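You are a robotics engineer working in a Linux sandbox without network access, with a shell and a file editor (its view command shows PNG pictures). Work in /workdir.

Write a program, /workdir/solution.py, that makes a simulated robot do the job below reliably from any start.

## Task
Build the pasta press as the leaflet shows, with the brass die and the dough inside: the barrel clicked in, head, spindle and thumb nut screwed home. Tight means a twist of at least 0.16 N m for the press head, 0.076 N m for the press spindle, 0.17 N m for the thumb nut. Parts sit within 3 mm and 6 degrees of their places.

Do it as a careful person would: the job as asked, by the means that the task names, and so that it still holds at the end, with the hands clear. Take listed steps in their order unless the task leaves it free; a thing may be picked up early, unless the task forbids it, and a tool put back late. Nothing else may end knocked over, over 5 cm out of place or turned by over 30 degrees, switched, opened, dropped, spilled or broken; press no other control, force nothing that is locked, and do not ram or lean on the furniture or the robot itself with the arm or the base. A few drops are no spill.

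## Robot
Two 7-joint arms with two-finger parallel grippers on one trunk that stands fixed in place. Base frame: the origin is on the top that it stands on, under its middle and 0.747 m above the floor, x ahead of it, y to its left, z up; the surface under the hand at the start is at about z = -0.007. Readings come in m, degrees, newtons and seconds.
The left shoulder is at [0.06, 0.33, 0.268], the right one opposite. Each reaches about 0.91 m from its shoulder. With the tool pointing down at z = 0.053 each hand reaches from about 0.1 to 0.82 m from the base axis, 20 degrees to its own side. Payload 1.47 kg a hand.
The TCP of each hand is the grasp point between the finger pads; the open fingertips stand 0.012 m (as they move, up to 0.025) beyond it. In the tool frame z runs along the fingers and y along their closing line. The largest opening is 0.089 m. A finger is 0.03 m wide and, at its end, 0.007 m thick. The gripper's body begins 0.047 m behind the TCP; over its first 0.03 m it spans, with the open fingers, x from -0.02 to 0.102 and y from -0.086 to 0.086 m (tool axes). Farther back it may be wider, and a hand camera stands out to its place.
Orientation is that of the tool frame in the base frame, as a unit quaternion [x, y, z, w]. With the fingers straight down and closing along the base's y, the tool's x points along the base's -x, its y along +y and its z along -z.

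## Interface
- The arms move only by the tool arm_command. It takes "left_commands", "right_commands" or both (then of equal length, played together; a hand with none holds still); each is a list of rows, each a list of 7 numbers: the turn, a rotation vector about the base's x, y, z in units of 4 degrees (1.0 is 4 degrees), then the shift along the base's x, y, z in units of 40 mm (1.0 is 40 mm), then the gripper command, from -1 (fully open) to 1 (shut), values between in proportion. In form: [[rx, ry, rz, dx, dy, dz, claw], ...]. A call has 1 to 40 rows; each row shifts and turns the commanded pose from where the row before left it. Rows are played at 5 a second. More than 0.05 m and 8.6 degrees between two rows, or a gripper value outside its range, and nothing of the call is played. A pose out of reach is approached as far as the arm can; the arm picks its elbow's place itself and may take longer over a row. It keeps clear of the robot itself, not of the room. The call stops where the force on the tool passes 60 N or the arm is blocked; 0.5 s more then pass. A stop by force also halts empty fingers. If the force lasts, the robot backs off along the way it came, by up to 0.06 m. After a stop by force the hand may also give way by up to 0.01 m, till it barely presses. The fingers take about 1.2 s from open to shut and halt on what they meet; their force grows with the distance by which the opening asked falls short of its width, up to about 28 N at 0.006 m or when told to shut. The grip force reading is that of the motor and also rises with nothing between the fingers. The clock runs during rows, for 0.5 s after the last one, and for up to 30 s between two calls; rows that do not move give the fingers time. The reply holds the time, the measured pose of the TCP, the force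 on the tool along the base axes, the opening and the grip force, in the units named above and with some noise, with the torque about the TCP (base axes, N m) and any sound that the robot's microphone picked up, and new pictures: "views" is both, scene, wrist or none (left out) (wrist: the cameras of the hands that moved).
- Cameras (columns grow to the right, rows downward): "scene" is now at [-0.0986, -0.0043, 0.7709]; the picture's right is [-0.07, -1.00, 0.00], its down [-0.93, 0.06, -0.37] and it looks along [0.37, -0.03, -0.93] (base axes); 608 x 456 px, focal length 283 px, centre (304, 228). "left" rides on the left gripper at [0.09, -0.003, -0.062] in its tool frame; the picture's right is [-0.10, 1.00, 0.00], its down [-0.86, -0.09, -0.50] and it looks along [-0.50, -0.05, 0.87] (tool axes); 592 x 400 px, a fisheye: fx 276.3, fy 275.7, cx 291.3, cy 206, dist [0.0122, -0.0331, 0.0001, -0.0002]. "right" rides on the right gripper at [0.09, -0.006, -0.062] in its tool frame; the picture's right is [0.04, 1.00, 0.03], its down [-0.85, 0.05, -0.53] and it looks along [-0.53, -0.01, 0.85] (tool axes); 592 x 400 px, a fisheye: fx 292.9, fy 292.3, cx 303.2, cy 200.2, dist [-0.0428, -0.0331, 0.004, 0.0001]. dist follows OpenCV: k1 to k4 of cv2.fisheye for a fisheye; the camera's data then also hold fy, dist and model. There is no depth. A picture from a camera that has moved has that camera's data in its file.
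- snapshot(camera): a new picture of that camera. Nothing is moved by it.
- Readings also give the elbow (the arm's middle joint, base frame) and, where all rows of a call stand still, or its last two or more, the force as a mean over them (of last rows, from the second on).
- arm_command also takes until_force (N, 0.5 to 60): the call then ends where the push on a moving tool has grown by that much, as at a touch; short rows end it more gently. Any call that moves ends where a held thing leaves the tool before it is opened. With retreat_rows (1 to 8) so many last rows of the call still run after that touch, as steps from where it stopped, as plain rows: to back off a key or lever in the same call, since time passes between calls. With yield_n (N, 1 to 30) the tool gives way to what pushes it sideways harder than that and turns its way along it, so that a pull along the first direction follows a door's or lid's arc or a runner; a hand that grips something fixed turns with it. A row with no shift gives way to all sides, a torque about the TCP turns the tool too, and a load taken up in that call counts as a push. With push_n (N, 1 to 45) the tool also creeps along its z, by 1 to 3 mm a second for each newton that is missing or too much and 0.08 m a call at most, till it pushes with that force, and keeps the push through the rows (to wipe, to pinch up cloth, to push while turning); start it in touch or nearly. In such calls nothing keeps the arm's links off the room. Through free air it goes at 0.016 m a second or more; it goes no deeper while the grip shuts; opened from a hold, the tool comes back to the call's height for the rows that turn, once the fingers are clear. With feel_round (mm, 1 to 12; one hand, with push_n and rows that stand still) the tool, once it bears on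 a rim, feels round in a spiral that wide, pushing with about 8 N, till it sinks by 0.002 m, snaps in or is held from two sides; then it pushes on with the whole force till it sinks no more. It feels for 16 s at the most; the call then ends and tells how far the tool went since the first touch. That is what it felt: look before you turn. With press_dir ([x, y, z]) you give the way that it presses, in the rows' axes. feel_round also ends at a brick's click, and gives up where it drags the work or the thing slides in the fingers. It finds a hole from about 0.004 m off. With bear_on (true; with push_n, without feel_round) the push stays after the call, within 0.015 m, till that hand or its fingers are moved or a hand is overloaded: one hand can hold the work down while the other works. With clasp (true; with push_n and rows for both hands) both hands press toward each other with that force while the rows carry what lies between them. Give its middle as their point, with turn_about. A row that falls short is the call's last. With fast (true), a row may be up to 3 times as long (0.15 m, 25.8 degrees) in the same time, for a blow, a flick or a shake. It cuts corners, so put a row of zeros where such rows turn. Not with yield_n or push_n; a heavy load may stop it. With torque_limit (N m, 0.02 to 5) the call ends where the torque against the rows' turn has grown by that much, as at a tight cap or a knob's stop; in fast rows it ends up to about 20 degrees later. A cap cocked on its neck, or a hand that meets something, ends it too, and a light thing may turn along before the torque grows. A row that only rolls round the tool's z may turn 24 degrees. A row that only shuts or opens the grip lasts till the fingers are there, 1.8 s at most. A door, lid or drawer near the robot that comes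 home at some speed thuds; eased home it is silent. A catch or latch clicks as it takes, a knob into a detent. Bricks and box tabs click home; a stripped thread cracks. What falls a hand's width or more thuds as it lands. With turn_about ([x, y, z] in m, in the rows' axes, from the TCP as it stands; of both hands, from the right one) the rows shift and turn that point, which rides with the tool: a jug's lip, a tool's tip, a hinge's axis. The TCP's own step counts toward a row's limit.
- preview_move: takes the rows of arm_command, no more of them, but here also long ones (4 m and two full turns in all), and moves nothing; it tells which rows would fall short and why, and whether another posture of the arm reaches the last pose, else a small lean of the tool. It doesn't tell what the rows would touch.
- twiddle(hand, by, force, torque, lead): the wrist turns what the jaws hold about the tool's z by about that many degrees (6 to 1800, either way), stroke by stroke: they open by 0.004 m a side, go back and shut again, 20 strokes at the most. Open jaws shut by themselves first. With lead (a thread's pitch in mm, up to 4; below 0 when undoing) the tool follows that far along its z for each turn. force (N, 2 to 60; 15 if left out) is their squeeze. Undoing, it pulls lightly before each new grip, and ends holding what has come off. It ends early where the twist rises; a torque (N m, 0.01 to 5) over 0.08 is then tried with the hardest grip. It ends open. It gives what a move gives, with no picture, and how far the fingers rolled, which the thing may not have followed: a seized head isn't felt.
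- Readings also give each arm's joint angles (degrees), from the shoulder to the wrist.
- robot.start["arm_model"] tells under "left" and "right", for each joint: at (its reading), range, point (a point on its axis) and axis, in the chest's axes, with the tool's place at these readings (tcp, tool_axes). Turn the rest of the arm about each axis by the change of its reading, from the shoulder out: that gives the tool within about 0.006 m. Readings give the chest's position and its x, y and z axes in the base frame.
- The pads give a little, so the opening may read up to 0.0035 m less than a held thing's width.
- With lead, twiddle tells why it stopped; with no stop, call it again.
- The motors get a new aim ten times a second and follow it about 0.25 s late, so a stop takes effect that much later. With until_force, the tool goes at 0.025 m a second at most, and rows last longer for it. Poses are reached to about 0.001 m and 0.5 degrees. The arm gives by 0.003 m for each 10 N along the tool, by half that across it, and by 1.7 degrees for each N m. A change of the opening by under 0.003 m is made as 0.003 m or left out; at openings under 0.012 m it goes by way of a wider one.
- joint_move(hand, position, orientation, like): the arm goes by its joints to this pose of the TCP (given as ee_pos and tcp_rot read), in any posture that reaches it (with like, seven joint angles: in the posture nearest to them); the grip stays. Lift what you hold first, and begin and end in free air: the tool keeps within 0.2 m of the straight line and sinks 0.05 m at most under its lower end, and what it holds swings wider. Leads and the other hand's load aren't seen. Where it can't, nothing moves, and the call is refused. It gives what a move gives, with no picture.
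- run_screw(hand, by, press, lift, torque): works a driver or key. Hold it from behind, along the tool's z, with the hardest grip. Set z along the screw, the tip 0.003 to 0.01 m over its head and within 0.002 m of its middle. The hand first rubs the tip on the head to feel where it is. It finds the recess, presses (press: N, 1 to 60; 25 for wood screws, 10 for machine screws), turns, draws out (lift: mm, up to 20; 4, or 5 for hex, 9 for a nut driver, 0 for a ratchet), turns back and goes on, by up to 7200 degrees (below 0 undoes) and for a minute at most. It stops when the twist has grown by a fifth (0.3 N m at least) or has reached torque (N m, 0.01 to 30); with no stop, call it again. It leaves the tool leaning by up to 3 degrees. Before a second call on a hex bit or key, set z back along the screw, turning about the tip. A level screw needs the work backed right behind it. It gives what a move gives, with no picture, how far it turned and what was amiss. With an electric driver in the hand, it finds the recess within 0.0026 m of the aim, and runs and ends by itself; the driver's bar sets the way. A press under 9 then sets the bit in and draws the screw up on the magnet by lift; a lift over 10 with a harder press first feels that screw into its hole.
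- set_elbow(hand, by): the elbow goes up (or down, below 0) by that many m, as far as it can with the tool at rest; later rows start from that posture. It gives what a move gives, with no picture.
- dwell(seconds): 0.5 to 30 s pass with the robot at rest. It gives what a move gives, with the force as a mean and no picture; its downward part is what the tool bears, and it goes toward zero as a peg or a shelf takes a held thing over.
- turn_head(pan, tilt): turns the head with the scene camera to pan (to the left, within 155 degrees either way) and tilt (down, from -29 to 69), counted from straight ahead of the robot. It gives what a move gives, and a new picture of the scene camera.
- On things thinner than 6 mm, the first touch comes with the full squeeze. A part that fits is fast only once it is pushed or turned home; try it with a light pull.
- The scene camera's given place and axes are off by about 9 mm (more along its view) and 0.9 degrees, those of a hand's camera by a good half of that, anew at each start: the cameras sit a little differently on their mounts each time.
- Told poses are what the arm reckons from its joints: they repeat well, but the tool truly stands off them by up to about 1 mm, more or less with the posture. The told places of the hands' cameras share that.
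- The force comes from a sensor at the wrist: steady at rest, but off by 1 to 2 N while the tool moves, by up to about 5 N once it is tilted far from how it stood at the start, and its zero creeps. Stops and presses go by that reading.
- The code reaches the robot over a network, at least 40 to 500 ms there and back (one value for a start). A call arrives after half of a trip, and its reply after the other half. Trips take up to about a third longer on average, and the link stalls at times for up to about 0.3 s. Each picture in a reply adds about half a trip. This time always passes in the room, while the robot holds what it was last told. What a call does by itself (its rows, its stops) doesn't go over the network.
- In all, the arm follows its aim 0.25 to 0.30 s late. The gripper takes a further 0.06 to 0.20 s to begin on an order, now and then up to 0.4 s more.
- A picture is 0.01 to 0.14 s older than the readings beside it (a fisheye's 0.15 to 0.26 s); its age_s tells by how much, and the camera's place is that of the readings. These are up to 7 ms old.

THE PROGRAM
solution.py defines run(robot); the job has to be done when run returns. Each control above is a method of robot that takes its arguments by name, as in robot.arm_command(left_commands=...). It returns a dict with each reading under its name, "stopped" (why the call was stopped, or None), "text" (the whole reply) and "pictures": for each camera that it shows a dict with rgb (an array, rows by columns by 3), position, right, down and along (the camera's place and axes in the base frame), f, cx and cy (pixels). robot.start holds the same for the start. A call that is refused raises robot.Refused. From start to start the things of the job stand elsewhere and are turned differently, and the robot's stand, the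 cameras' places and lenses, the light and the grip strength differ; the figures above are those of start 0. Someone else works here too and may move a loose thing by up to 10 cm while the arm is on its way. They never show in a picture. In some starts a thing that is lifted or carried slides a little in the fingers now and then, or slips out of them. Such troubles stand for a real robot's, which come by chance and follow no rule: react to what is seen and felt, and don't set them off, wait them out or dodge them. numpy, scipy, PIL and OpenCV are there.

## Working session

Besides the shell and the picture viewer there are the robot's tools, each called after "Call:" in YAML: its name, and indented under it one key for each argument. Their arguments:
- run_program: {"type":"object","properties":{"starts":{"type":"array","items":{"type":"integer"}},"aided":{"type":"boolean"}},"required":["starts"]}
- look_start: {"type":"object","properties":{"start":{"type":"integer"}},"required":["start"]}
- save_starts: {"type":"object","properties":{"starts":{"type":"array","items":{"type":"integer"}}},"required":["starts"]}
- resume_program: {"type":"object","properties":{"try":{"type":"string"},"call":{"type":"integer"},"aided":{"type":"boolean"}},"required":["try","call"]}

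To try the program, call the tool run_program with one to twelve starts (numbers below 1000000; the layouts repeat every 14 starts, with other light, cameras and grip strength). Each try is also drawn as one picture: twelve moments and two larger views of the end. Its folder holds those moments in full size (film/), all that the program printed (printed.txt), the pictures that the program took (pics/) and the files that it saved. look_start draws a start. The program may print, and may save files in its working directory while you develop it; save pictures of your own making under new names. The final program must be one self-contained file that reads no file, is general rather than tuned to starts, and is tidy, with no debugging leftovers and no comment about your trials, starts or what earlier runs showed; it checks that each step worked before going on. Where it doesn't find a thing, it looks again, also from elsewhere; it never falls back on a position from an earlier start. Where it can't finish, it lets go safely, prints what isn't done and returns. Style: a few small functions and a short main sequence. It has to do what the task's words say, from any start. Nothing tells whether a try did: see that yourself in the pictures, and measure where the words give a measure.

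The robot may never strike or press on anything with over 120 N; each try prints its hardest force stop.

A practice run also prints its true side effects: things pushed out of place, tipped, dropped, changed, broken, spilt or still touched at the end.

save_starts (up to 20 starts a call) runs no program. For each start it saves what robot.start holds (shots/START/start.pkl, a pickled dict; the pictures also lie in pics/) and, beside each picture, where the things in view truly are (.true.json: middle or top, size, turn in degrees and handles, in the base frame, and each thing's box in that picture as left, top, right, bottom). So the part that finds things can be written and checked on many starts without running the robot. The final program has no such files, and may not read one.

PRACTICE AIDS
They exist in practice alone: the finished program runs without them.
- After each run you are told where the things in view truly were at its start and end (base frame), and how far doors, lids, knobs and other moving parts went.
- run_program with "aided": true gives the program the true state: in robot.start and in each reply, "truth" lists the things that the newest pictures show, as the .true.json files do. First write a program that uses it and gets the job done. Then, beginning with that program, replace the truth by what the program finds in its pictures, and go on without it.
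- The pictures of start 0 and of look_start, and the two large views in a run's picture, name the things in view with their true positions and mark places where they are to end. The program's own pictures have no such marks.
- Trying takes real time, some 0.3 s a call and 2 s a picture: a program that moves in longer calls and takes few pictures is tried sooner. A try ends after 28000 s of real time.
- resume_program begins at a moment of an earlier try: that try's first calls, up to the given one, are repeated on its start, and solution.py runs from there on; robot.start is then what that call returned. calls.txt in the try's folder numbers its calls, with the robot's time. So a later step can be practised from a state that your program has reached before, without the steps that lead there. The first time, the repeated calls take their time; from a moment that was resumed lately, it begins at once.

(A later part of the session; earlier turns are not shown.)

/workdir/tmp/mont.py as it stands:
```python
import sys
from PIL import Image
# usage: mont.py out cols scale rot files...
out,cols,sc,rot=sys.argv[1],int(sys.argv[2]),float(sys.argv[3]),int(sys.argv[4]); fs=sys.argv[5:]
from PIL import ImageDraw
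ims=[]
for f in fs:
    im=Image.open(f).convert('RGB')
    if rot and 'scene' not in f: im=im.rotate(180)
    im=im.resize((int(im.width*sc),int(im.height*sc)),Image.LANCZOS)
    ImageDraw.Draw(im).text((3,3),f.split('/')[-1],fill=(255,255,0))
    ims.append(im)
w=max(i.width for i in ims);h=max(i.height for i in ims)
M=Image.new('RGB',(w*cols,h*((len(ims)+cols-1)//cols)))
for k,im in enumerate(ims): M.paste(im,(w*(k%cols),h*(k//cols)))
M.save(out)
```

View /workdir/tmp/a.png

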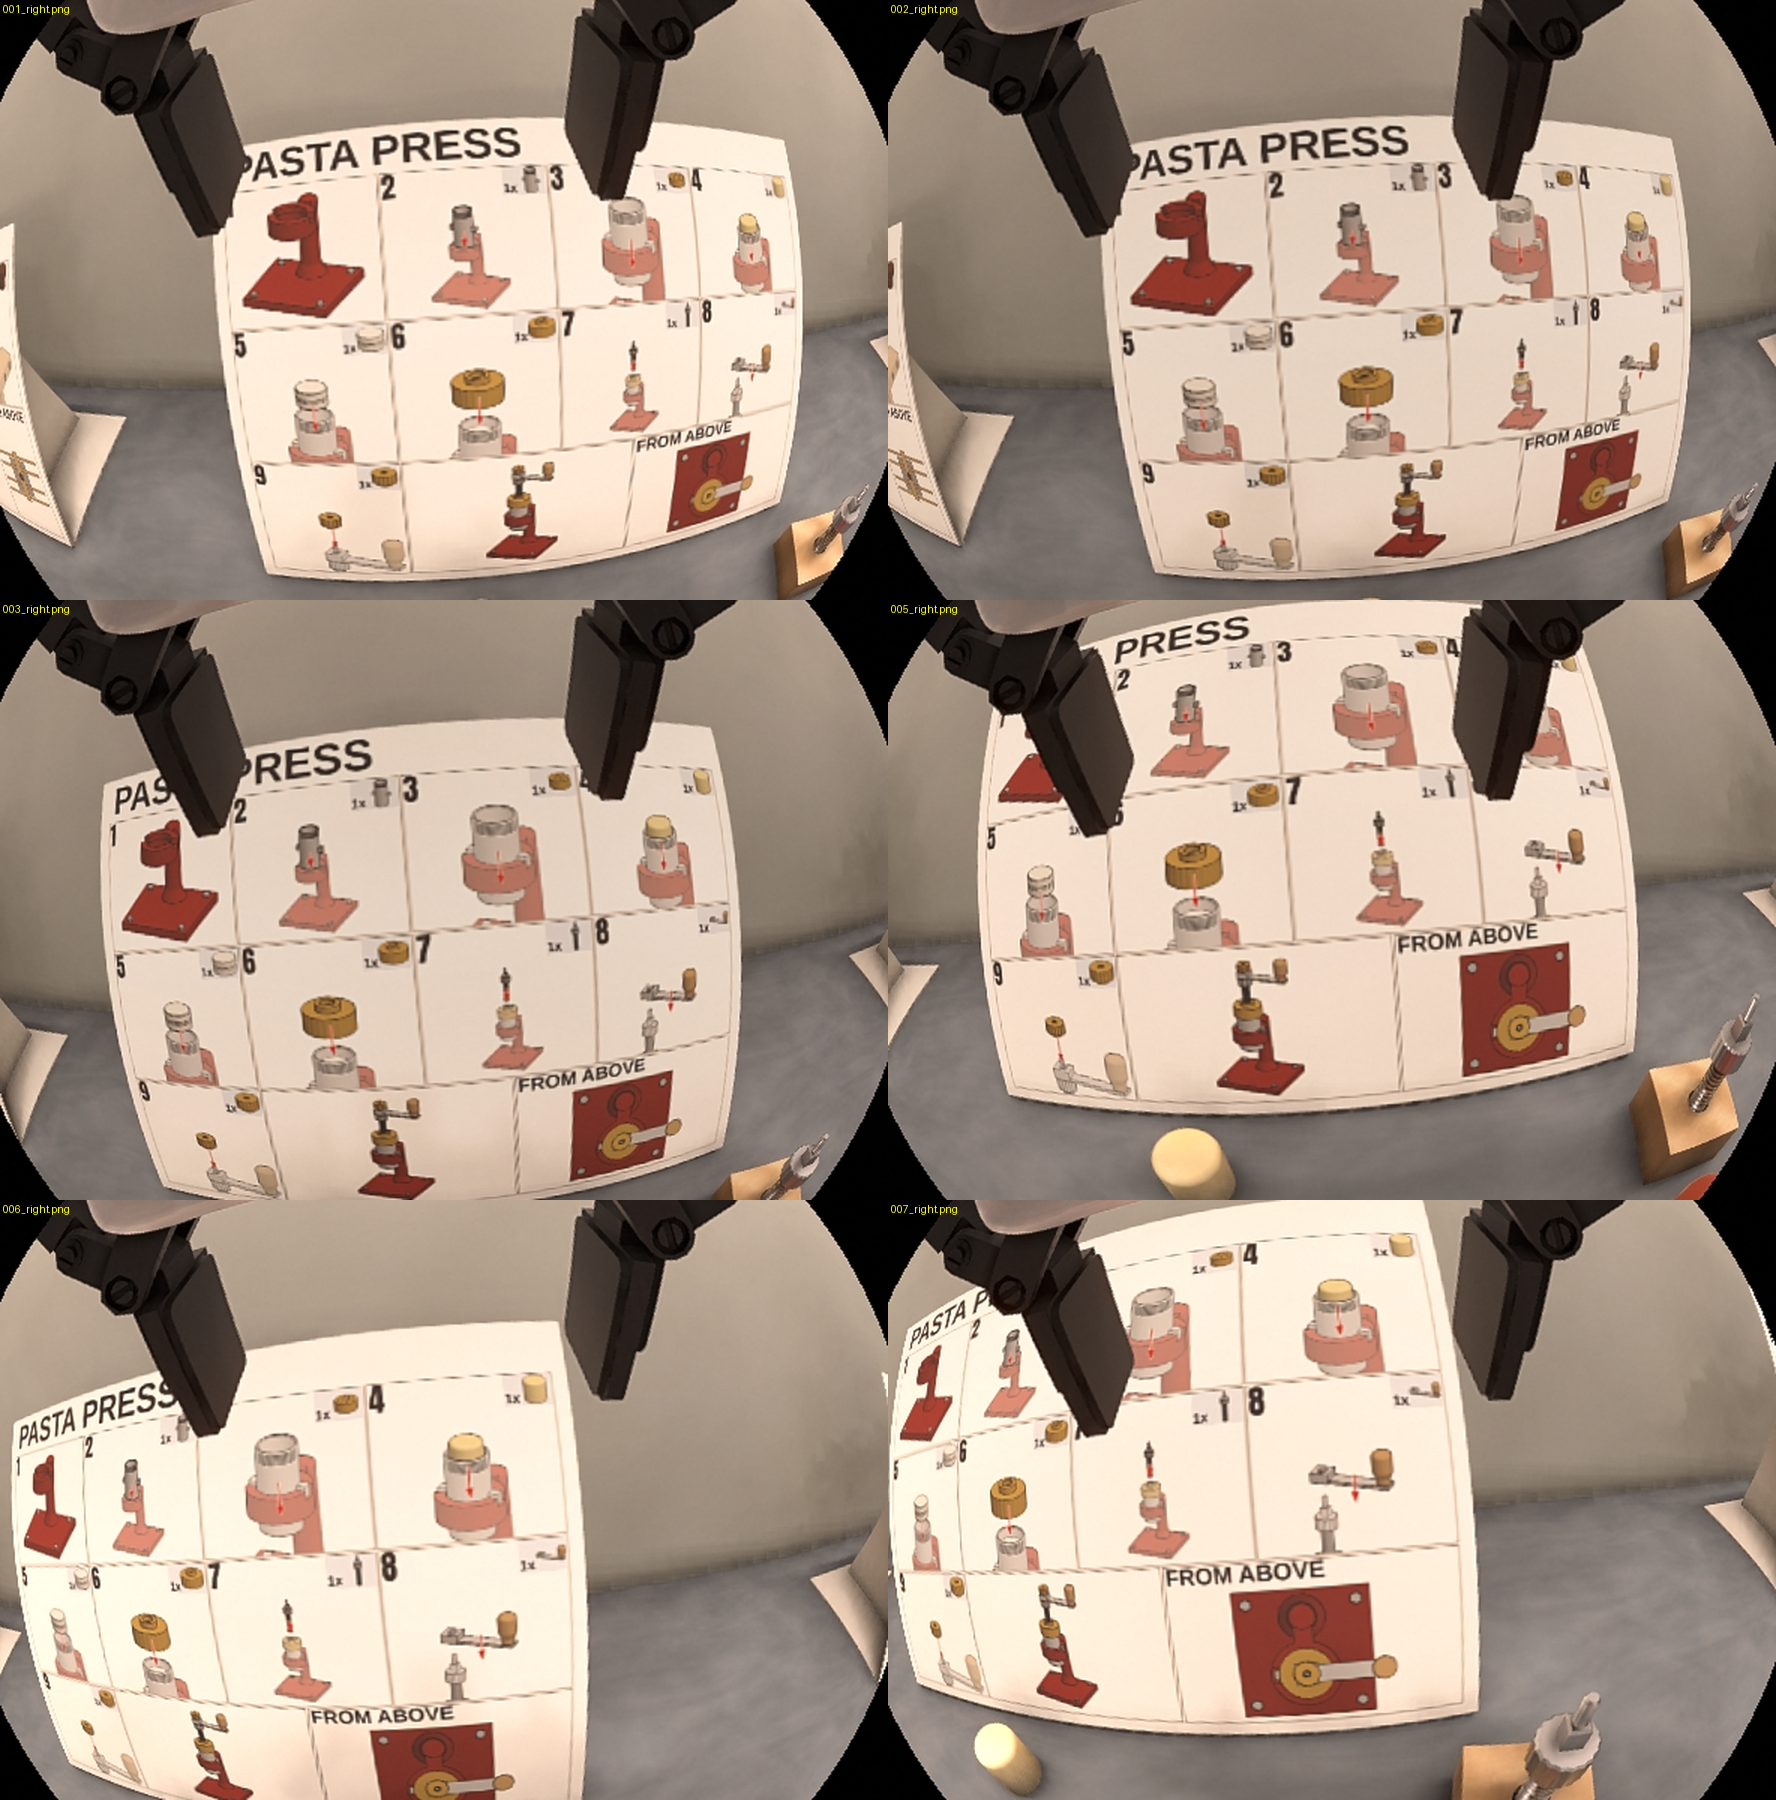

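```bash
cd /workdir; grep -v -E "^(left_|right_|chest|head pan|time)" runs/003_start8/printed.txt; python3 -c "
import pickle
l=pickle.load(open('runs/003_start8/log.pkl','rb'))
print(l[1].keys()); print(l[1]['stopped']); print(l[-1]['truth'][:2]); print(l[0]['right_joint angles'],l[0]['right_ee_pos'])
"; cd runs/003_start8/pics; python3 /workdir/tmp/mont.py /workdir/tmp/a.png 1 2.2 1 009_right.png 010_right.png
```

```text
right hand out of reach, approached as far as the arm can: row 8 (row 8: the arm would meet the other arm; short by 0.029 m and 3.0 degrees)
right joints allow a turn about the tool's z of: [280.0, -70.0]
right hand out of reach, approached as far as the arm can: row 1 (row 1: the arm would meet the other arm; short by 0.023 m and 1.0 degrees)
right joints allow a turn about the tool's z of: [280.0, -70.0]
right joints allow a turn about the tool's z of: [280.0, -70.0]
right joints allow a turn about the tool's z of: [270.0, -80.0]
right joints allow a turn about the tool's z of: [350.0, -70.0]
right joints allow a turn about the tool's z of: [340.0, -80.0]
right joints allow a turn about the tool's z of: [310.0, -50.0]
right joints allow a turn about the tool's z of: [340.0, -110.0]
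every row is in reach
dict_keys(['stopped', 'text', 'time', 'left_ee_pos', 'left_tcp_rot', 'left_ft_force', 'left_torque', 'left_gripper_width', 'left_finger_force', 'left_joint angles', 'left_elbow', 'right_ee_pos', 'right_tcp_rot', 'right_ft_force', 'right_torque', 'right_gripper_width', 'right_finger_force', 'right_joint angles', 'right_elbow', 'right hand out of reach, approached as far as the arm can', "right joints allow a turn about the tool's z of", 'chest position', 'chest axes', 'head pan, tilt', 'truth', 'pictures'])
None
[{'name': 'brass die', 'centre': [0.032, 0.186, 0.003], 'size': [0.038, 0.038, 0.017], 'yaw': -112.0, 'tilt': 0, 'foot_top_z': [-0.006, 0.011]}, {'name': 'pasta dough', 'centre': [0.378, 0.098, 0.012], 'size': [0.036, 0.036, 0.036], 'yaw': -89.0, 'tilt': 0, 'foot_top_z': [-0.006, 0.03]}]
[57.6, 7.8, 2.5, 101.1, -22.5, 63.9, -105.4] [0.398, 0.1126, 0.2916]
```

View /workdir/tmp/a.png

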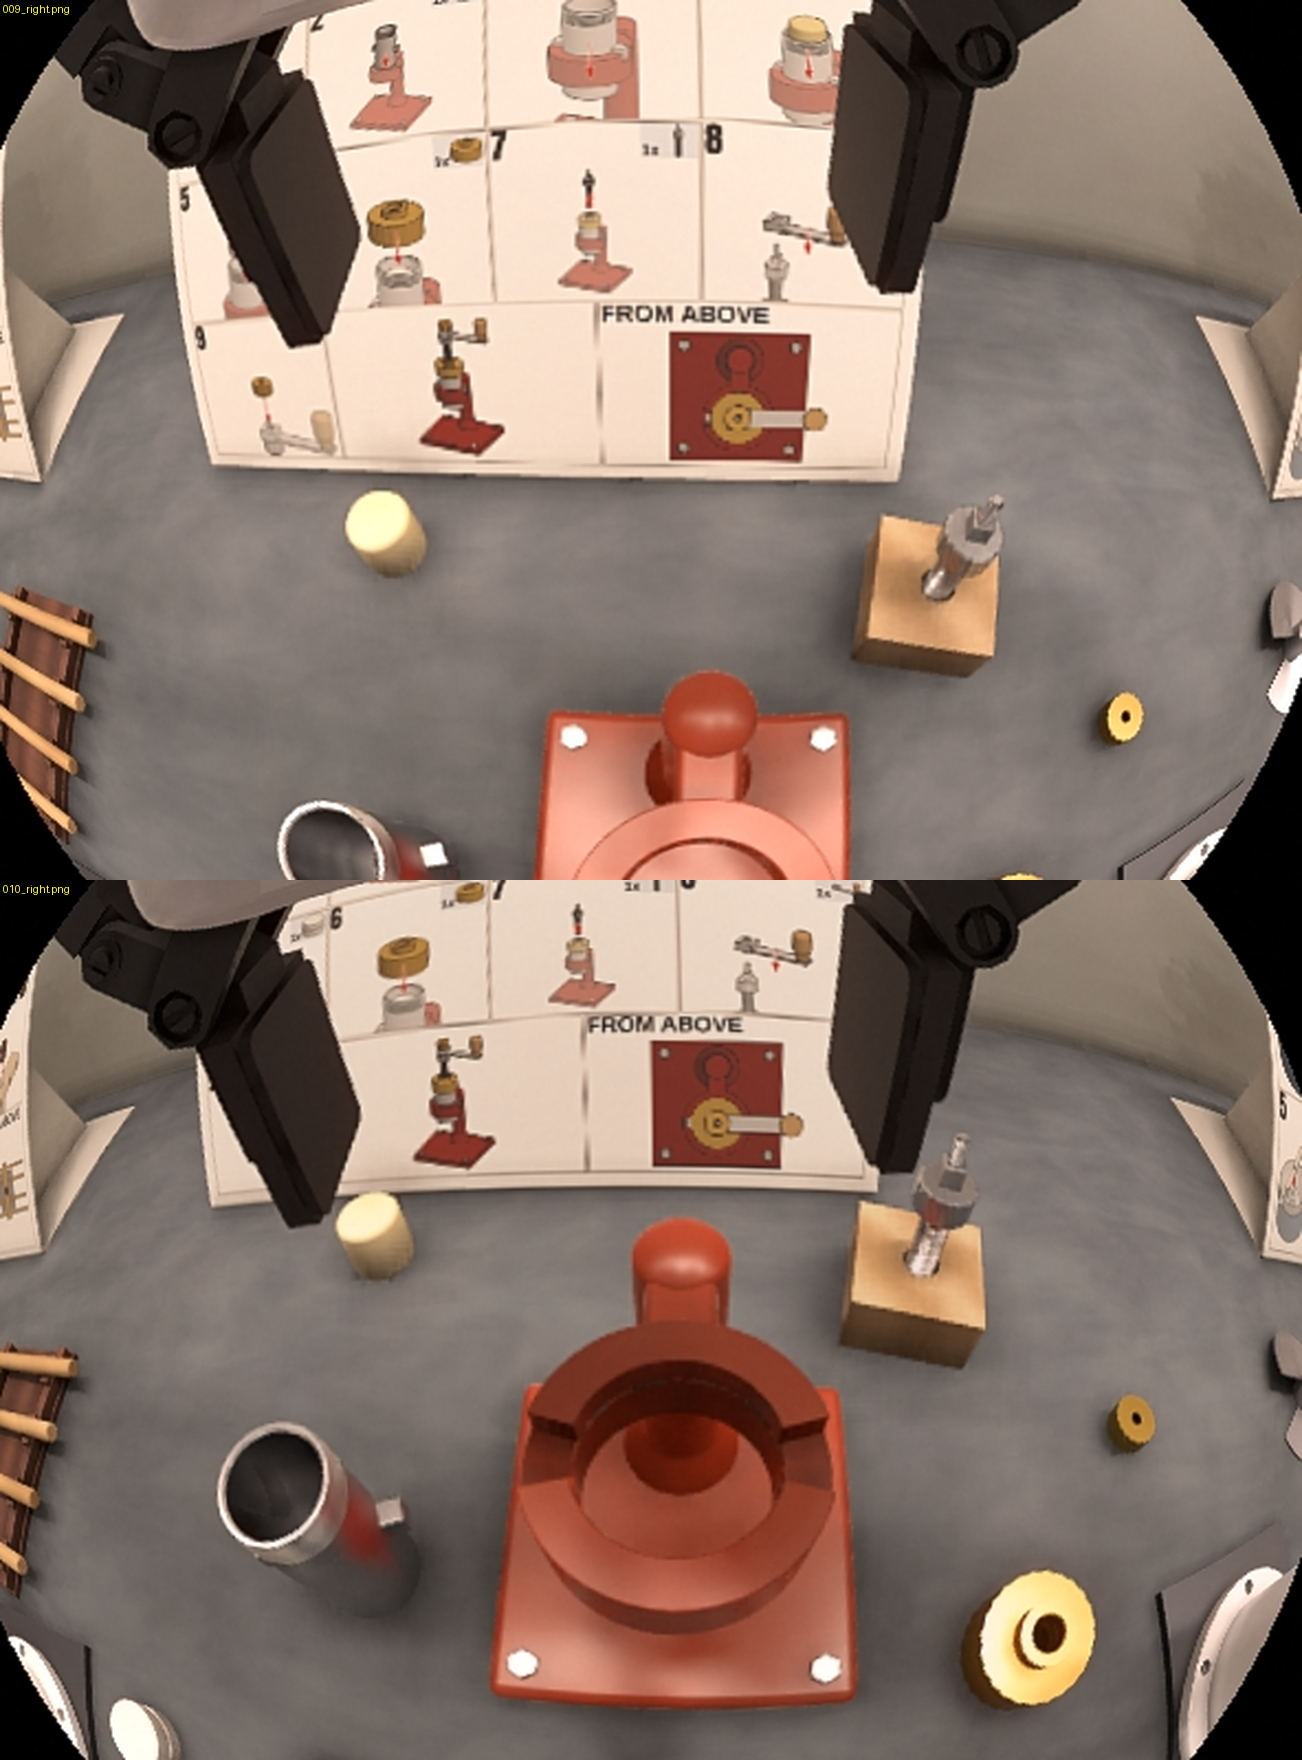

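View /workdir/runs/003_start8/film.png

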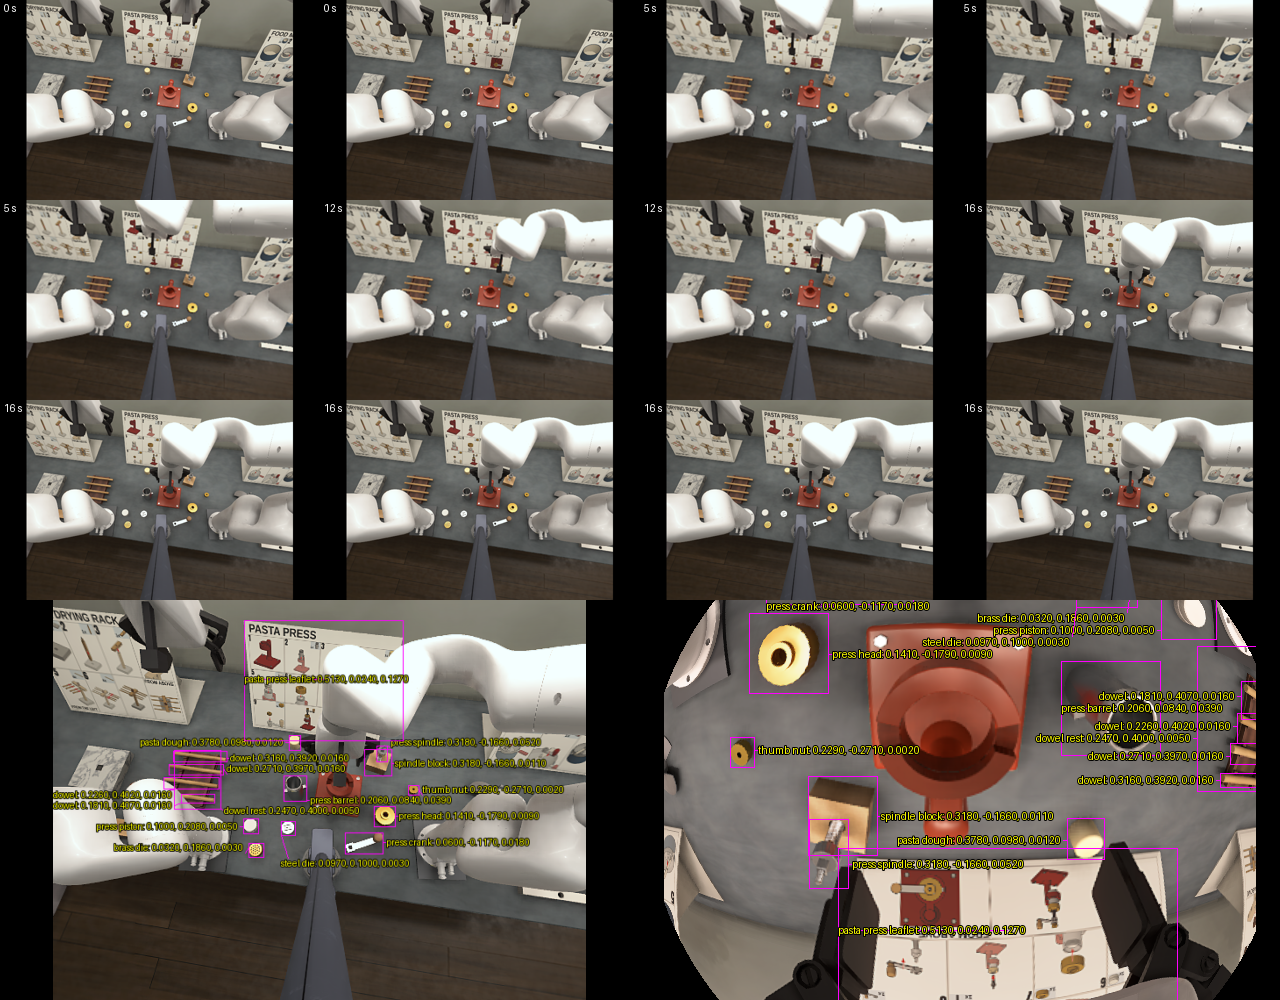

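```bash
cd /workdir; mkdir -p dev; cat > dev/lib0.py <<'EOF'
import numpy as np, pickle
from scipy.spatial.transform import Rotation as Rot
np.set_printoptions(precision=4, suppress=True, linewidth=200)

def down(yaw, pitch=0):
    return Rot.from_euler('z', yaw, degrees=True) * Rot.from_euler('y', pitch, degrees=True) * Rot.from_quat([0, 1, 0, 0])

class Dev:
    def __init__(s, robot):
        s.robot = robot; s.r = robot.start; s.log = []; s.claw = {}
        for h in ('left', 'right'):
            s.claw[h] = 1 if s.r[h + '_finger_force'] > 5 else 1 - 2 * s.r[h + '_gripper_width'] / 0.0889
        s.n = 0
    def pos(s, h): return np.array(s.r[h + '_ee_pos'])
    def rot(s, h): return Rot.from_quat(s.r[h + '_tcp_rot'])
    def yaw(s, h):
        x = -s.rot(h).as_matrix()[:, 0]
        return np.degrees(np.arctan2(x[1], x[0]))
    def show(s, h, r, tag=''):
        s.r = r; s.n += 1
        r['tag'] = tag; s.log.append(r)
        extra = [l for l in r['text'].split('\n') if not l.startswith(('left_', 'right_', 'chest', 'head pan', 'time'))]
        print(s.n, tag, h, 't', r['time'], 'p', r[h + '_ee_pos'], 'yaw %.1f' % s.yaw(h), 'F', r.get(h + '_mean force', r[h + '_ft_force']), 'T', r[h + '_torque'], 'w', r[h + '_gripper_width'], r[h + '_finger_force'], 'q', r[h + '_joint angles'], extra)
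        return r
    def cmd(s, h, rows, tag='', **kw):
        return s.show(h, s.robot.arm_command(**{h + '_commands': [[float(v) for v in row] for row in rows]}, **kw), tag)
    def go(s, h, p, R=None, claw=None, step=0.03, still=2, tag='', **kw):
        if claw is not None: s.claw[h] = claw
        c = float(np.clip(s.claw[h], -1, 1))
        d = np.array(p) - s.pos(h)
        w = np.zeros(3) if R is None else np.degrees((R * s.rot(h).inv()).as_rotvec())
        n = int(max(np.linalg.norm(d) / step, np.linalg.norm(w) / 7)) + 1
        rows = [list(w / 4 / n) + list(d / 0.04 / n) + [c]] * n + [[0] * 6 + [c]] * still
        while len(rows) > 40:
            s.cmd(h, rows[:30]); rows = rows[30:]
        return s.cmd(h, rows, tag, **kw)
    def rel(s, h, d, **kw): return s.go(h, s.pos(h) + d, **kw)
    def grip(s, h, width, **kw):
        s.claw[h] = float(np.clip(1 - 2 * width / 0.0889, -1, 1))
        return s.cmd(h, [[0] * 6 + [s.claw[h]]] * 3, 'grip', **kw)
    def jm(s, h, p, R, like=None, tag='jm'):
        kw = {} if like is None else {'like': [float(v) for v in like]}
        try:
            return s.show(h, s.robot.joint_move(hand=h, position=[float(v) for v in p], orientation=[float(v) for v in R.as_quat()], **kw), tag)
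        except s.robot.Refused as e:
            print('refused', tag, e)
    def snap(s, cam, tag=''):
        r = s.robot.snapshot(camera=cam)
        r2 = dict(s.r); r2.update(r); r2['tag'] = tag; s.log.append(r2)
        return r2
    def truth(s, r=None):
        return {t['name']: t for t in (r or s.r).get('truth', [])}
    def save(s): pickle.dump(s.log, open('log.pkl', 'wb'))
    def view(s, h, target, yaw, pitch, ahead, tag=''):
        R = down(yaw, pitch)
        return s.go(h, np.array(target) - R.apply([0, 0, ahead]), R, views='wrist', still=3, tag=tag)

def run(robot):
    d = Dev(robot)
    try: main(d)
    finally: d.save()
EOF
cat > dev/e1.py <<'EOF'
def main(d):
    h = 'right'
    d.go('left', (0.3, 0.45, 0.4))
    ring = (0.225, -0.04, 0.13)
    for yaw, pitch, a in ((0, 0, 0.1), (-45, 0, 0.1), (-90, 0, 0.1), (-90, 0, 0.18), (-135, 0, 0.1), (-180, 0, 0.1), (-180, -40, 0.12), (-180, 25, 0.12), (-120, -30, 0.12), (-90, -50, 0.12), (-90, 25, 0.12)):
        d.view(h, ring, yaw, pitch, a, 'stand')
    d.go(h, (0.318, -0.166, 0.25), down(-90))
    for yaw, pitch, a in ((-90, 0, 0.04), (-90, 40, 0.04), (-90, -25, 0.05), (-45, 0, 0.02), (0, 0, 0.04)):
        d.view(h, (0.318, -0.166, 0.085), yaw, pitch, a, 'spindle')
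    d.rel(h, (0, 0, 0.08))
    d.go(h, (0.229, -0.271, 0.2), down(-120))
    for yaw, pitch, a in ((-120, 0, 0.12), (-120, 0, 0.06)):
        d.view(h, (0.229, -0.271, 0.01), yaw, pitch, a, 'nut')
    d.rel(h, (0, 0, 0.12))
    d.go(h, (0.141, -0.179, 0.2), down(-90))
    for yaw, pitch, a in ((-90, 0, 0.12), (-90, 0, 0.08)):
        d.view(h, (0.141, -0.179, 0.02), yaw, pitch, a, 'head')
    for yaw, pitch, a in ((-90, 0, 0.12), (-135, 0, 0.1)):
        d.view(h, (0.06, -0.117, 0.02), yaw, pitch, a, 'crank')
    d.rel(h, (0, 0, 0.15))
    d.go(h, (0.3, -0.35, 0.35), down(-90))
    h = 'left'
    d.go(h, (0.25, 0.1, 0.3), down(45))
    for yaw, pitch, a in ((0, 0, 0.1), (45, 0, 0.1), (90, 0, 0.1), (90, 0, 0.18), (135, 0, 0.1), (180, 0, 0.1), (180, -40, 0.12), (180, 25, 0.12), (120, -30, 0.12), (90, 25, 0.12)):
        d.view(h, ring, yaw, pitch, a, 'stand')
    for yaw, pitch, a in ((90, 0, 0.12), (90, 30, 0.1), (90, 0, 0.05), (90, -30, 0.06)):
        d.view(h, (0.206, 0.084, 0.07), yaw, pitch, a, 'barrel')
    d.go(h, (0.2, 0.15, 0.2), down(120))
    for nm, p in (('steel', (0.097, 0.1, 0.01)), ('piston', (0.1, 0.208, 0.01)), ('brass', (0.032, 0.186, 0.01))):
        for yaw, pitch, a in ((135, 0, 0.12), (135, 0, 0.07)):
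            d.view(h, p, yaw, pitch, a, nm)
        d.rel(h, (0, 0, 0.05))
EOF
cat dev/lib0.py dev/e1.py > solution.py
```

```text
(no output)
```

Call:
run_program:
  starts: [8]
  aided: true

```text
start 8: the program ran to its end; ended at 145 s after 55 calls; force stops 0; side effects: none; picture: runs/004_start8/film.png
truly, at the start (base frame, m): brass die middle [0.032, 0.186, 0.003], turned -112.0 degrees; pasta dough middle [0.378, 0.098, 0.012], turned -89.0 degrees; press piston middle [0.1, 0.208, 0.005], turned -108.0 degrees; press crank middle [0.06, -0.117, 0.018], turned -70.0 degrees; press barrel middle [0.206, 0.084, 0.039], turned -74.0 degrees; press head middle [0.141, -0.179, 0.009], turned -108.0 degrees; press spindle middle [0.318, -0.166, 0.052], turned -109.0 degrees; thumb nut middle [0.229, -0.271, 0.002], turned -110.0 degrees; pasta press leaflet middle [0.513, 0.024, 0.127], turned -97.0 degrees; spindle block middle [0.318, -0.166, 0.011], turned -109.0 degrees; dowel middle [0.316, 0.392, 0.016], turned 173.0 degrees; dowel middle [0.271, 0.397, 0.016], turned 173.0 degrees; dowel middle [0.226, 0.402, 0.016], turned 173.0 degrees; dowel rest middle [0.247, 0.4, 0.005], turned -97.0 degrees; dowel middle [0.181, 0.407, 0.016], turned 173.0 degrees
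truly, at the end (base frame, m): brass die middle [0.032, 0.186, 0.003], turned -112.0 degrees; pasta dough middle [0.378, 0.098, 0.012], turned -89.0 degrees; press piston middle [0.1, 0.208, 0.005], turned -108.0 degrees; press crank middle [0.06, -0.117, 0.018], turned -70.0 degrees; press barrel middle [0.206, 0.084, 0.039], turned -74.0 degrees; press head middle [0.141, -0.179, 0.009], turned -108.0 degrees; press spindle middle [0.318, -0.166, 0.052], turned -109.0 degrees; thumb nut middle [0.229, -0.271, 0.002], turned -110.0 degrees; steel die middle [0.097, 0.1, 0.003], turned -77.0 degrees; dowel middle [0.181, 0.407, 0.016], turned 173.0 degrees; dowel middle [0.226, 0.402, 0.016], turned 173.0 degrees; dowel rest middle [0.247, 0.4, 0.005], turned -97.0 degrees; dowel middle [0.271, 0.397, 0.016], turned 173.0 degrees; rack head middle [0.074, 0.515, 0.007], turned -7.0 degrees; mill paddle middle [0.212, -0.482, 0.042], turned -67.0 degrees; spindle block middle [0.318, -0.166, 0.011], turned -109.0 degrees
97, 0.13] yaw 134.7 F [-0.57, -0.44, -0.3] T [0.01, -0.04, 0.0] w 0.0888 0.1 q [103.8, -47.6, -25.8, 169.2, -22.1, 57.2, 52.8] ["left joints allow a turn about the tool's z of: [270.0, -190.0]"]
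48 steel left t 133.6 p [0.0972, 0.0997, 0.0806] yaw 135.2 F [-0.32, -0.23, -0.11] T [-0.01, -0.06, -0.01] w 0.0888 0.2 q [103.7, -37.7, -29.6, 173.4, -26.3, 43.6, 54.3] ["left joints allow a turn about the tool's z of: [260.0, -160.0]"]
49  left t 135.3 p [0.0971, 0.0998, 0.1305] yaw 135.1 F [-0.32, 0.01, 0.43] T [0.03, -0.05, -0.01] w 0.0888 0.0 q [103.5, -47.3, -25.1, 169.1, -22.0, 57.4, 53.3] ["left joints allow a turn about the tool's z of: [270.0, -190.0]"]
50 piston left t 137.5 p [0.1001, 0.2077, 0.1299] yaw 135.2 F [0.37, 0.56, 0.03] T [0.07, -0.03, 0.0] w 0.0888 0.1 q [105.8, -100.6, -35.3, 181.0, -35.4, 99.9, 61.5] ["left joints allow a turn about the tool's z of: [0.0, -30.0]"]
51 piston left t 138.5 p [0.1005, 0.2064, 0.1124] yaw 134.7 F [-0.6, 0.0, 0.2] T [0.0, -0.1, 0.0] w 0.0888 0.1 q [118.9, -115.6, -52.0, 180.9, -51.2, 114.9, 74.6] ['left hand out of reach, approached as far as the arm can: row 1 (row 1: joint 2, 4 at its end (1 is at the shoulder); short by 0.007 m and 0.0 degrees)', "left joints allow a turn about the tool's z of: [80.0, -30.0]"]
52  left t 139.6 p [0.1007, 0.2068, 0.1295] yaw 134.8 F [-0.4, -0.6, 0.0] T [0.08, -0.06, 0.0] w 0.0888 0.0 q [120.8, -110.9, -44.8, 178.6, -45.0, 112.0, 74.6] ["left hand out of reach, approached as far as the arm can: row 1 (row 1: the arm would meet the robot's body; short by 0.008 m and 0.0 degrees)", "left joints allow a turn about the tool's z of: [0.0, -30.0]"]
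53 brass left t 141.6 p [0.0313, 0.1862, 0.1296] yaw 135.2 F [-0.77, -0.49, 0.19] T [0.04, -0.06, -0.01] w 0.0888 0.0 q [136.9, -92.6, -38.3, 179.1, -38.5, 93.3, 91.5] ["left joints allow a turn about the tool's z of: [120.0, -10.0]"]
54 brass left t 143.0 p [0.0316, 0.1848, 0.0888] yaw 135.0 F [0.0, -0.8, 0.0] T [0.11, 0.0, 0.0] w 0.0888 0.1 q [148.6, -115.0, -65.5, 181.1, -64.7, 114.7, 104.8] ['left hand out of reach, approached as far as the arm can: row 2 (row 2: joint 2, 4 at its end (1 is at the shoulder); short by 0.009 m and 0.0 degrees)', "left joints allow a turn about the tool's z of: [120.0, -20.0]"]
55  left t 144.7 p [0.0319, 0.1846, 0.1394] yaw 135.0 F [-0.59, 0.22, 0.69] T [-0.03, -0.06, 0.0] w 0.0888 0.1 q [153.8, -103.5, -45.8, 174.9, -46.4, 107.2, 105.1] ["left joints allow a turn about the tool's z of: [130.0, -20.0]"]
```

Call:
save_starts:
  starts: [14,22,28,36]

```text
shots/14: start.pkl, pics/000_scene.true.json, pics/000_right.true.json, pics/000_left.true.json
shots/22: start.pkl, pics/000_scene.true.json, pics/000_right.true.json, pics/000_left.true.json
shots/28: start.pkl, pics/000_scene.true.json, pics/000_right.true.json, pics/000_left.true.json
shots/36: start.pkl, pics/000_scene.true.json, pics/000_right.true.json, pics/000_left.true.json
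```

```bash
cd /workdir; cut -c1-330 runs/004_start8/printed.txt | sed -e 's/F \[.*w /w /' -e "s/joints allow a turn about the tool's z of//" | head -36; python3 -c "
import json,pickle
for i in (0,14,28,8,22,36):
    s=pickle.load(open(f'shots/{i}/start.pkl','rb'))
    print(i,s['left_ee_pos'],[(t['name'],t['centre'],t['size'],t['yaw']) for t in json.load(open(f'shots/{i}/pics/000_scene.true.json'))['things'] if t['name'] in ('press crank','brass die')])
"
```

```text
1  left t 2.5 p [0.3006, 0.4505, 0.3995] yaw 0.0 w a turn about the tool's z of: [60.0, -360.0]"]
2 stand right t 5.5 p [0.2246, -0.0406, 0.2302] yaw -0.1 w a turn about the tool's z of: [340.0, -60.0]"]
3 stand right t 8.3 p [0.225, -0.0394, 0.2305] yaw -44.8 w a turn about the tool's z of: [300.0, -160.0]"]
4 stand right t 11.3 p [0.2258, -0.0402, 0.2297] yaw -89.8 w a turn about the tool's z of: [250.0, -150.0]"]
5 stand right t 13.3 p [0.2247, -0.0399, 0.3099] yaw -90.3 w a turn about the tool's z of: [250.0, -150.0]"]
6 stand right t 16.4 p [0.2245, -0.0402, 0.2301] yaw -134.6 w a turn about the tool's z of: [210.0, -250.0]"]
7 stand right t 19.3 p [0.225, -0.0396, 0.2302] yaw 179.8 w a turn about the tool's z of: [160.0, -240.0]"]
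8 stand right t 22.0 p [0.3025, -0.0404, 0.2211] yaw -180.0 w a turn about the tool's z of: [140.0, -210.0]"]
9 stand right t 25.5 p [0.1749, -0.0409, 0.2393] yaw -180.0 w a turn about the tool's z of: [160.0, -280.0]"]
10 stand right t 29.4 p [0.2547, 0.0124, 0.2345] yaw -120.2 w a turn about the tool's z of: [170.0, -240.0]"]
11 stand right t 32.1 p [0.2255, 0.0519, 0.2069] yaw -90.1 w a turn about the tool's z of: [190.0, -210.0]"]
12 stand right t 35.7 p [0.2257, -0.0911, 0.2386] yaw -89.7 w a turn about the tool's z of: [270.0, -190.0]"]
13  right t 37.8 p [0.3182, -0.1663, 0.25] yaw -90.2 w a turn about the tool's z of: [280.0, -190.0]"]
14 spindle right t 40.2 p [0.3177, -0.1654, 0.1259] yaw -90.2 w a turn about the tool's z of: [280.0, -160.0]"]
15 spindle right t 42.9 p [0.3186, -0.1917, 0.1152] yaw -89.5 w a turn about the tool's z of: [310.0, -130.0]"]
16 spindle right t 46.3 p [0.3176, -0.1448, 0.1302] yaw -90.1 w a turn about the tool's z of: [260.0, -140.0]"]
17 spindle right t 49.3 p [0.318, -0.1656, 0.1054] yaw -45.0 w a turn about the tool's z of: [320.0, -120.0]"]
18 spindle right t 52.2 p [0.3181, -0.1665, 0.1248] yaw 0.2 w a turn about the tool's z of: [360.0, -70.0]"]
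19  right t 54.0 p [0.318, -0.1663, 0.2051] yaw 0.1 w a turn about the tool's z of: [360.0, -90.0]"]
20  right t 58.8 p [0.2299, -0.2705, 0.1994] yaw -119.9 w a turn about the tool's z of: [120.0, -130.0]"]
21 nut right t 60.8 p [0.2291, -0.2716, 0.1302] yaw -119.9 w a turn about the tool's z of: [80.0, -190.0]"]
22 nut right t 63.5 p [0.2292, -0.2704, 0.0698] yaw -119.9 w a turn about the tool's z of: [180.0, -130.0]"]
23  right t 65.8 p [0.2292, -0.2705, 0.1906] yaw -120.1 w a turn about the tool's z of: [220.0, -110.0]"]
24  right t 68.0 p [0.1408, -0.179, 0.1997] yaw -90.1 w a turn about the tool's z of: [190.0, -120.0]"]
25 head right t 69.7 p [0.1414, -0.1788, 0.1399] yaw -90.2 w a turn about the tool's z of: [220.0, -210.0]"]
26 head right t 71.6 p [0.1408, -0.179, 0.0996] yaw -89.6 w a turn about the tool's z of: [180.0, -130.0]"]
27 crank right t 74.0 p [0.0597, -0.1174, 0.1402] yaw -90.1 w a turn about the tool's z of: [240.0, -240.0]"]
28 crank right t 76.8 p [0.06, -0.1168, 0.1204] yaw -135.0 w a turn about the tool's z of: [180.0, -270.0]"]
29  right t 79.1 p [0.0601, -0.1168, 0.2704] yaw -135.0 w a turn about the tool's z of: [220.0, -280.0]"]
30  right t 82.7 p [0.2999, -0.3498, 0.3497] yaw -90.2 w a turn about the tool's z of: [360.0, -100.0]"]
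31  left t 86.4 p [0.2498, 0.1007, 0.3009] yaw 45.0 w a turn about the tool's z of: [170.0, -310.0]"]
32 stand left t 89.1 p [0.2251, -0.0405, 0.2298] yaw 0.1 w a turn about the tool's z of: [60.0, -330.0]"]
33 stand left t 92.0 p [0.2253, -0.0395, 0.23] yaw 44.8 w a turn about the tool's z of: [110.0, -250.0]"]
34 stand left t 94.9 p [0.225, -0.0397, 0.23] yaw 90.3 w a turn about the tool's z of: [150.0, -240.0]"]
35 stand left t 96.9 p [0.2251, -0.0405, 0.3101] yaw 89.8 w a turn about the tool's z of: [150.0, -210.0]"]
36 stand left t 99.8 p [0.225, -0.0396, 0.2304] yaw 135.1 w a turn about the tool's z of: [200.0, -160.0]"]
0 [0.3271, 0.2157, 0.3565] [('brass die', [0.109, 0.192, 0.002], [0.038, 0.038, 0.017], -119.0), ('press crank', [0.053, -0.2, 0.017], [0.104, 0.025, 0.048], -90.0)]
14 [0.414, 0.2067, 0.3892] [('brass die', [0.109, 0.192, 0.002], [0.038, 0.038, 0.017], -119.0), ('press crank', [0.053, -0.2, 0.017], [0.104, 0.025, 0.048], -90.0)]
28 [0.347, 0.1804, 0.3304] [('brass die', [0.109, 0.191, 0.002], [0.038, 0.038, 0.017], -119.0), ('press crank', [0.053, -0.2, 0.017], [0.104, 0.025, 0.048], -90.0)]
8 [0.3052, 0.2459, 0.3941] [('brass die', [0.032, 0.186, 0.003], [0.038, 0.038, 0.017], -112.0), ('press crank', [0.06, -0.117, 0.018], [0.102, 0.025, 0.047], -70.0)]
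22 [0.3671, 0.2818, 0.3516] [('brass die', [0.032, 0.186, 0.003], [0.038, 0.038, 0.017], -112.0), ('press crank', [0.06, -0.117, 0.018], [0.102, 0.025, 0.047], -70.0)]
36 [0.3212, 0.2239, 0.3863] [('brass die', [0.032, 0.186, 0.003], [0.038, 0.038, 0.017], -112.0), ('press crank', [0.06, -0.117, 0.018], [0.102, 0.025, 0.047], -70.0)]
```

```bash
cd /workdir; cat > tmp/logm.py <<'EOF'
import sys,pickle,numpy as np,cv2
# logm.py run out cols scale tagregex [crop x0,y0,x1,y1]
import re
run,out,cols,sc,rx=sys.argv[1],sys.argv[2],int(sys.argv[3]),float(sys.argv[4]),sys.argv[5]
L=pickle.load(open(f'/workdir/runs/{run}/log.pkl','rb'))
ims=[]
for i,r in enumerate(L):
    for c,p in r.get('pictures',{}).items():
        nm=f"{i}_{r.get('tag','')}_{c}"
        if re.search(rx,nm):
            im=p['rgb'][...,::-1]
            if c!='scene': im=im[::-1,::-1]
            if len(sys.argv)>6:
                x0,y0,x1,y1=map(int,sys.argv[6].split(','));im=im[y0:y1,x0:x1]
            im=cv2.resize(np.ascontiguousarray(im),None,fx=sc,fy=sc,interpolation=cv2.INTER_CUBIC if sc>1 else cv2.INTER_AREA)
            cv2.putText(im,nm,(3,14),0,0.5,(0,255,255),1); ims.append(im)
w=max(i.shape[1] for i in ims);h=max(i.shape[0] for i in ims)
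M=np.zeros((h*((len(ims)+cols-1)//cols),w*cols,3),np.uint8)
for k,im in enumerate(ims): M[h*(k//cols):h*(k//cols)+im.shape[0],w*(k%cols):w*(k%cols)+im.shape[1]]=im
cv2.imwrite(out,M); print(M.shape)
EOF
python3 tmp/logm.py 004_start8 tmp/a.png 3 1 'stand_right|^(38)_'
```

```text
(1600, 1776, 3)
```

View /workdir/tmp/a.png

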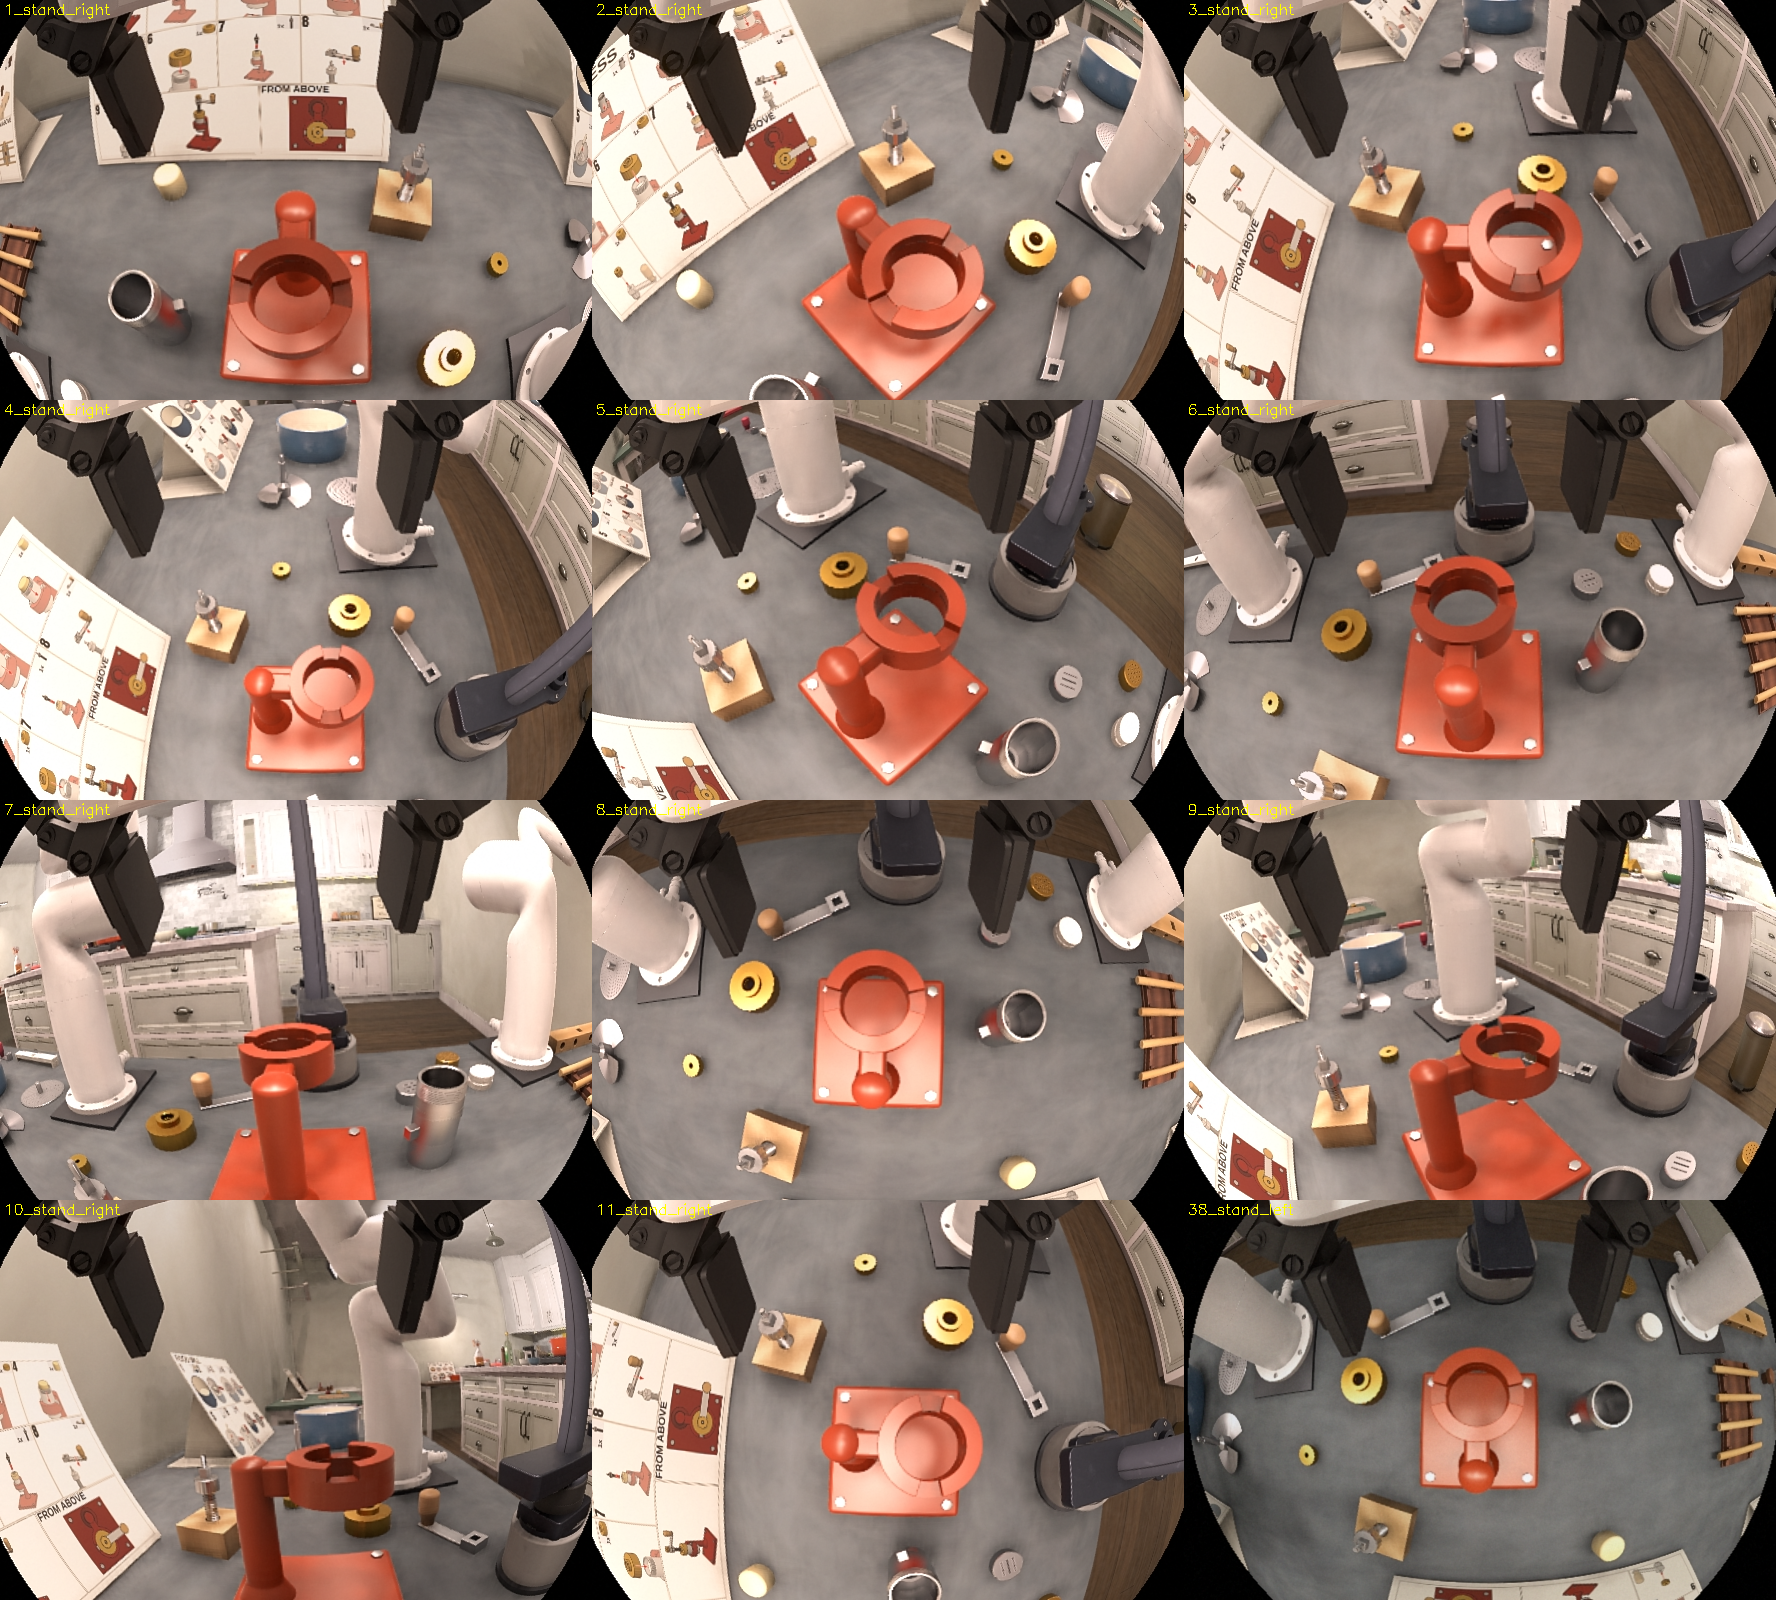

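```bash
cd /workdir; python3 tmp/logm.py 004_start8 tmp/a.png 4 1.6 'spindle|barrel|^(21|25|27|47|50|53|26)_' 160,120,440,400
```

```text
(1792, 1792, 3)
```

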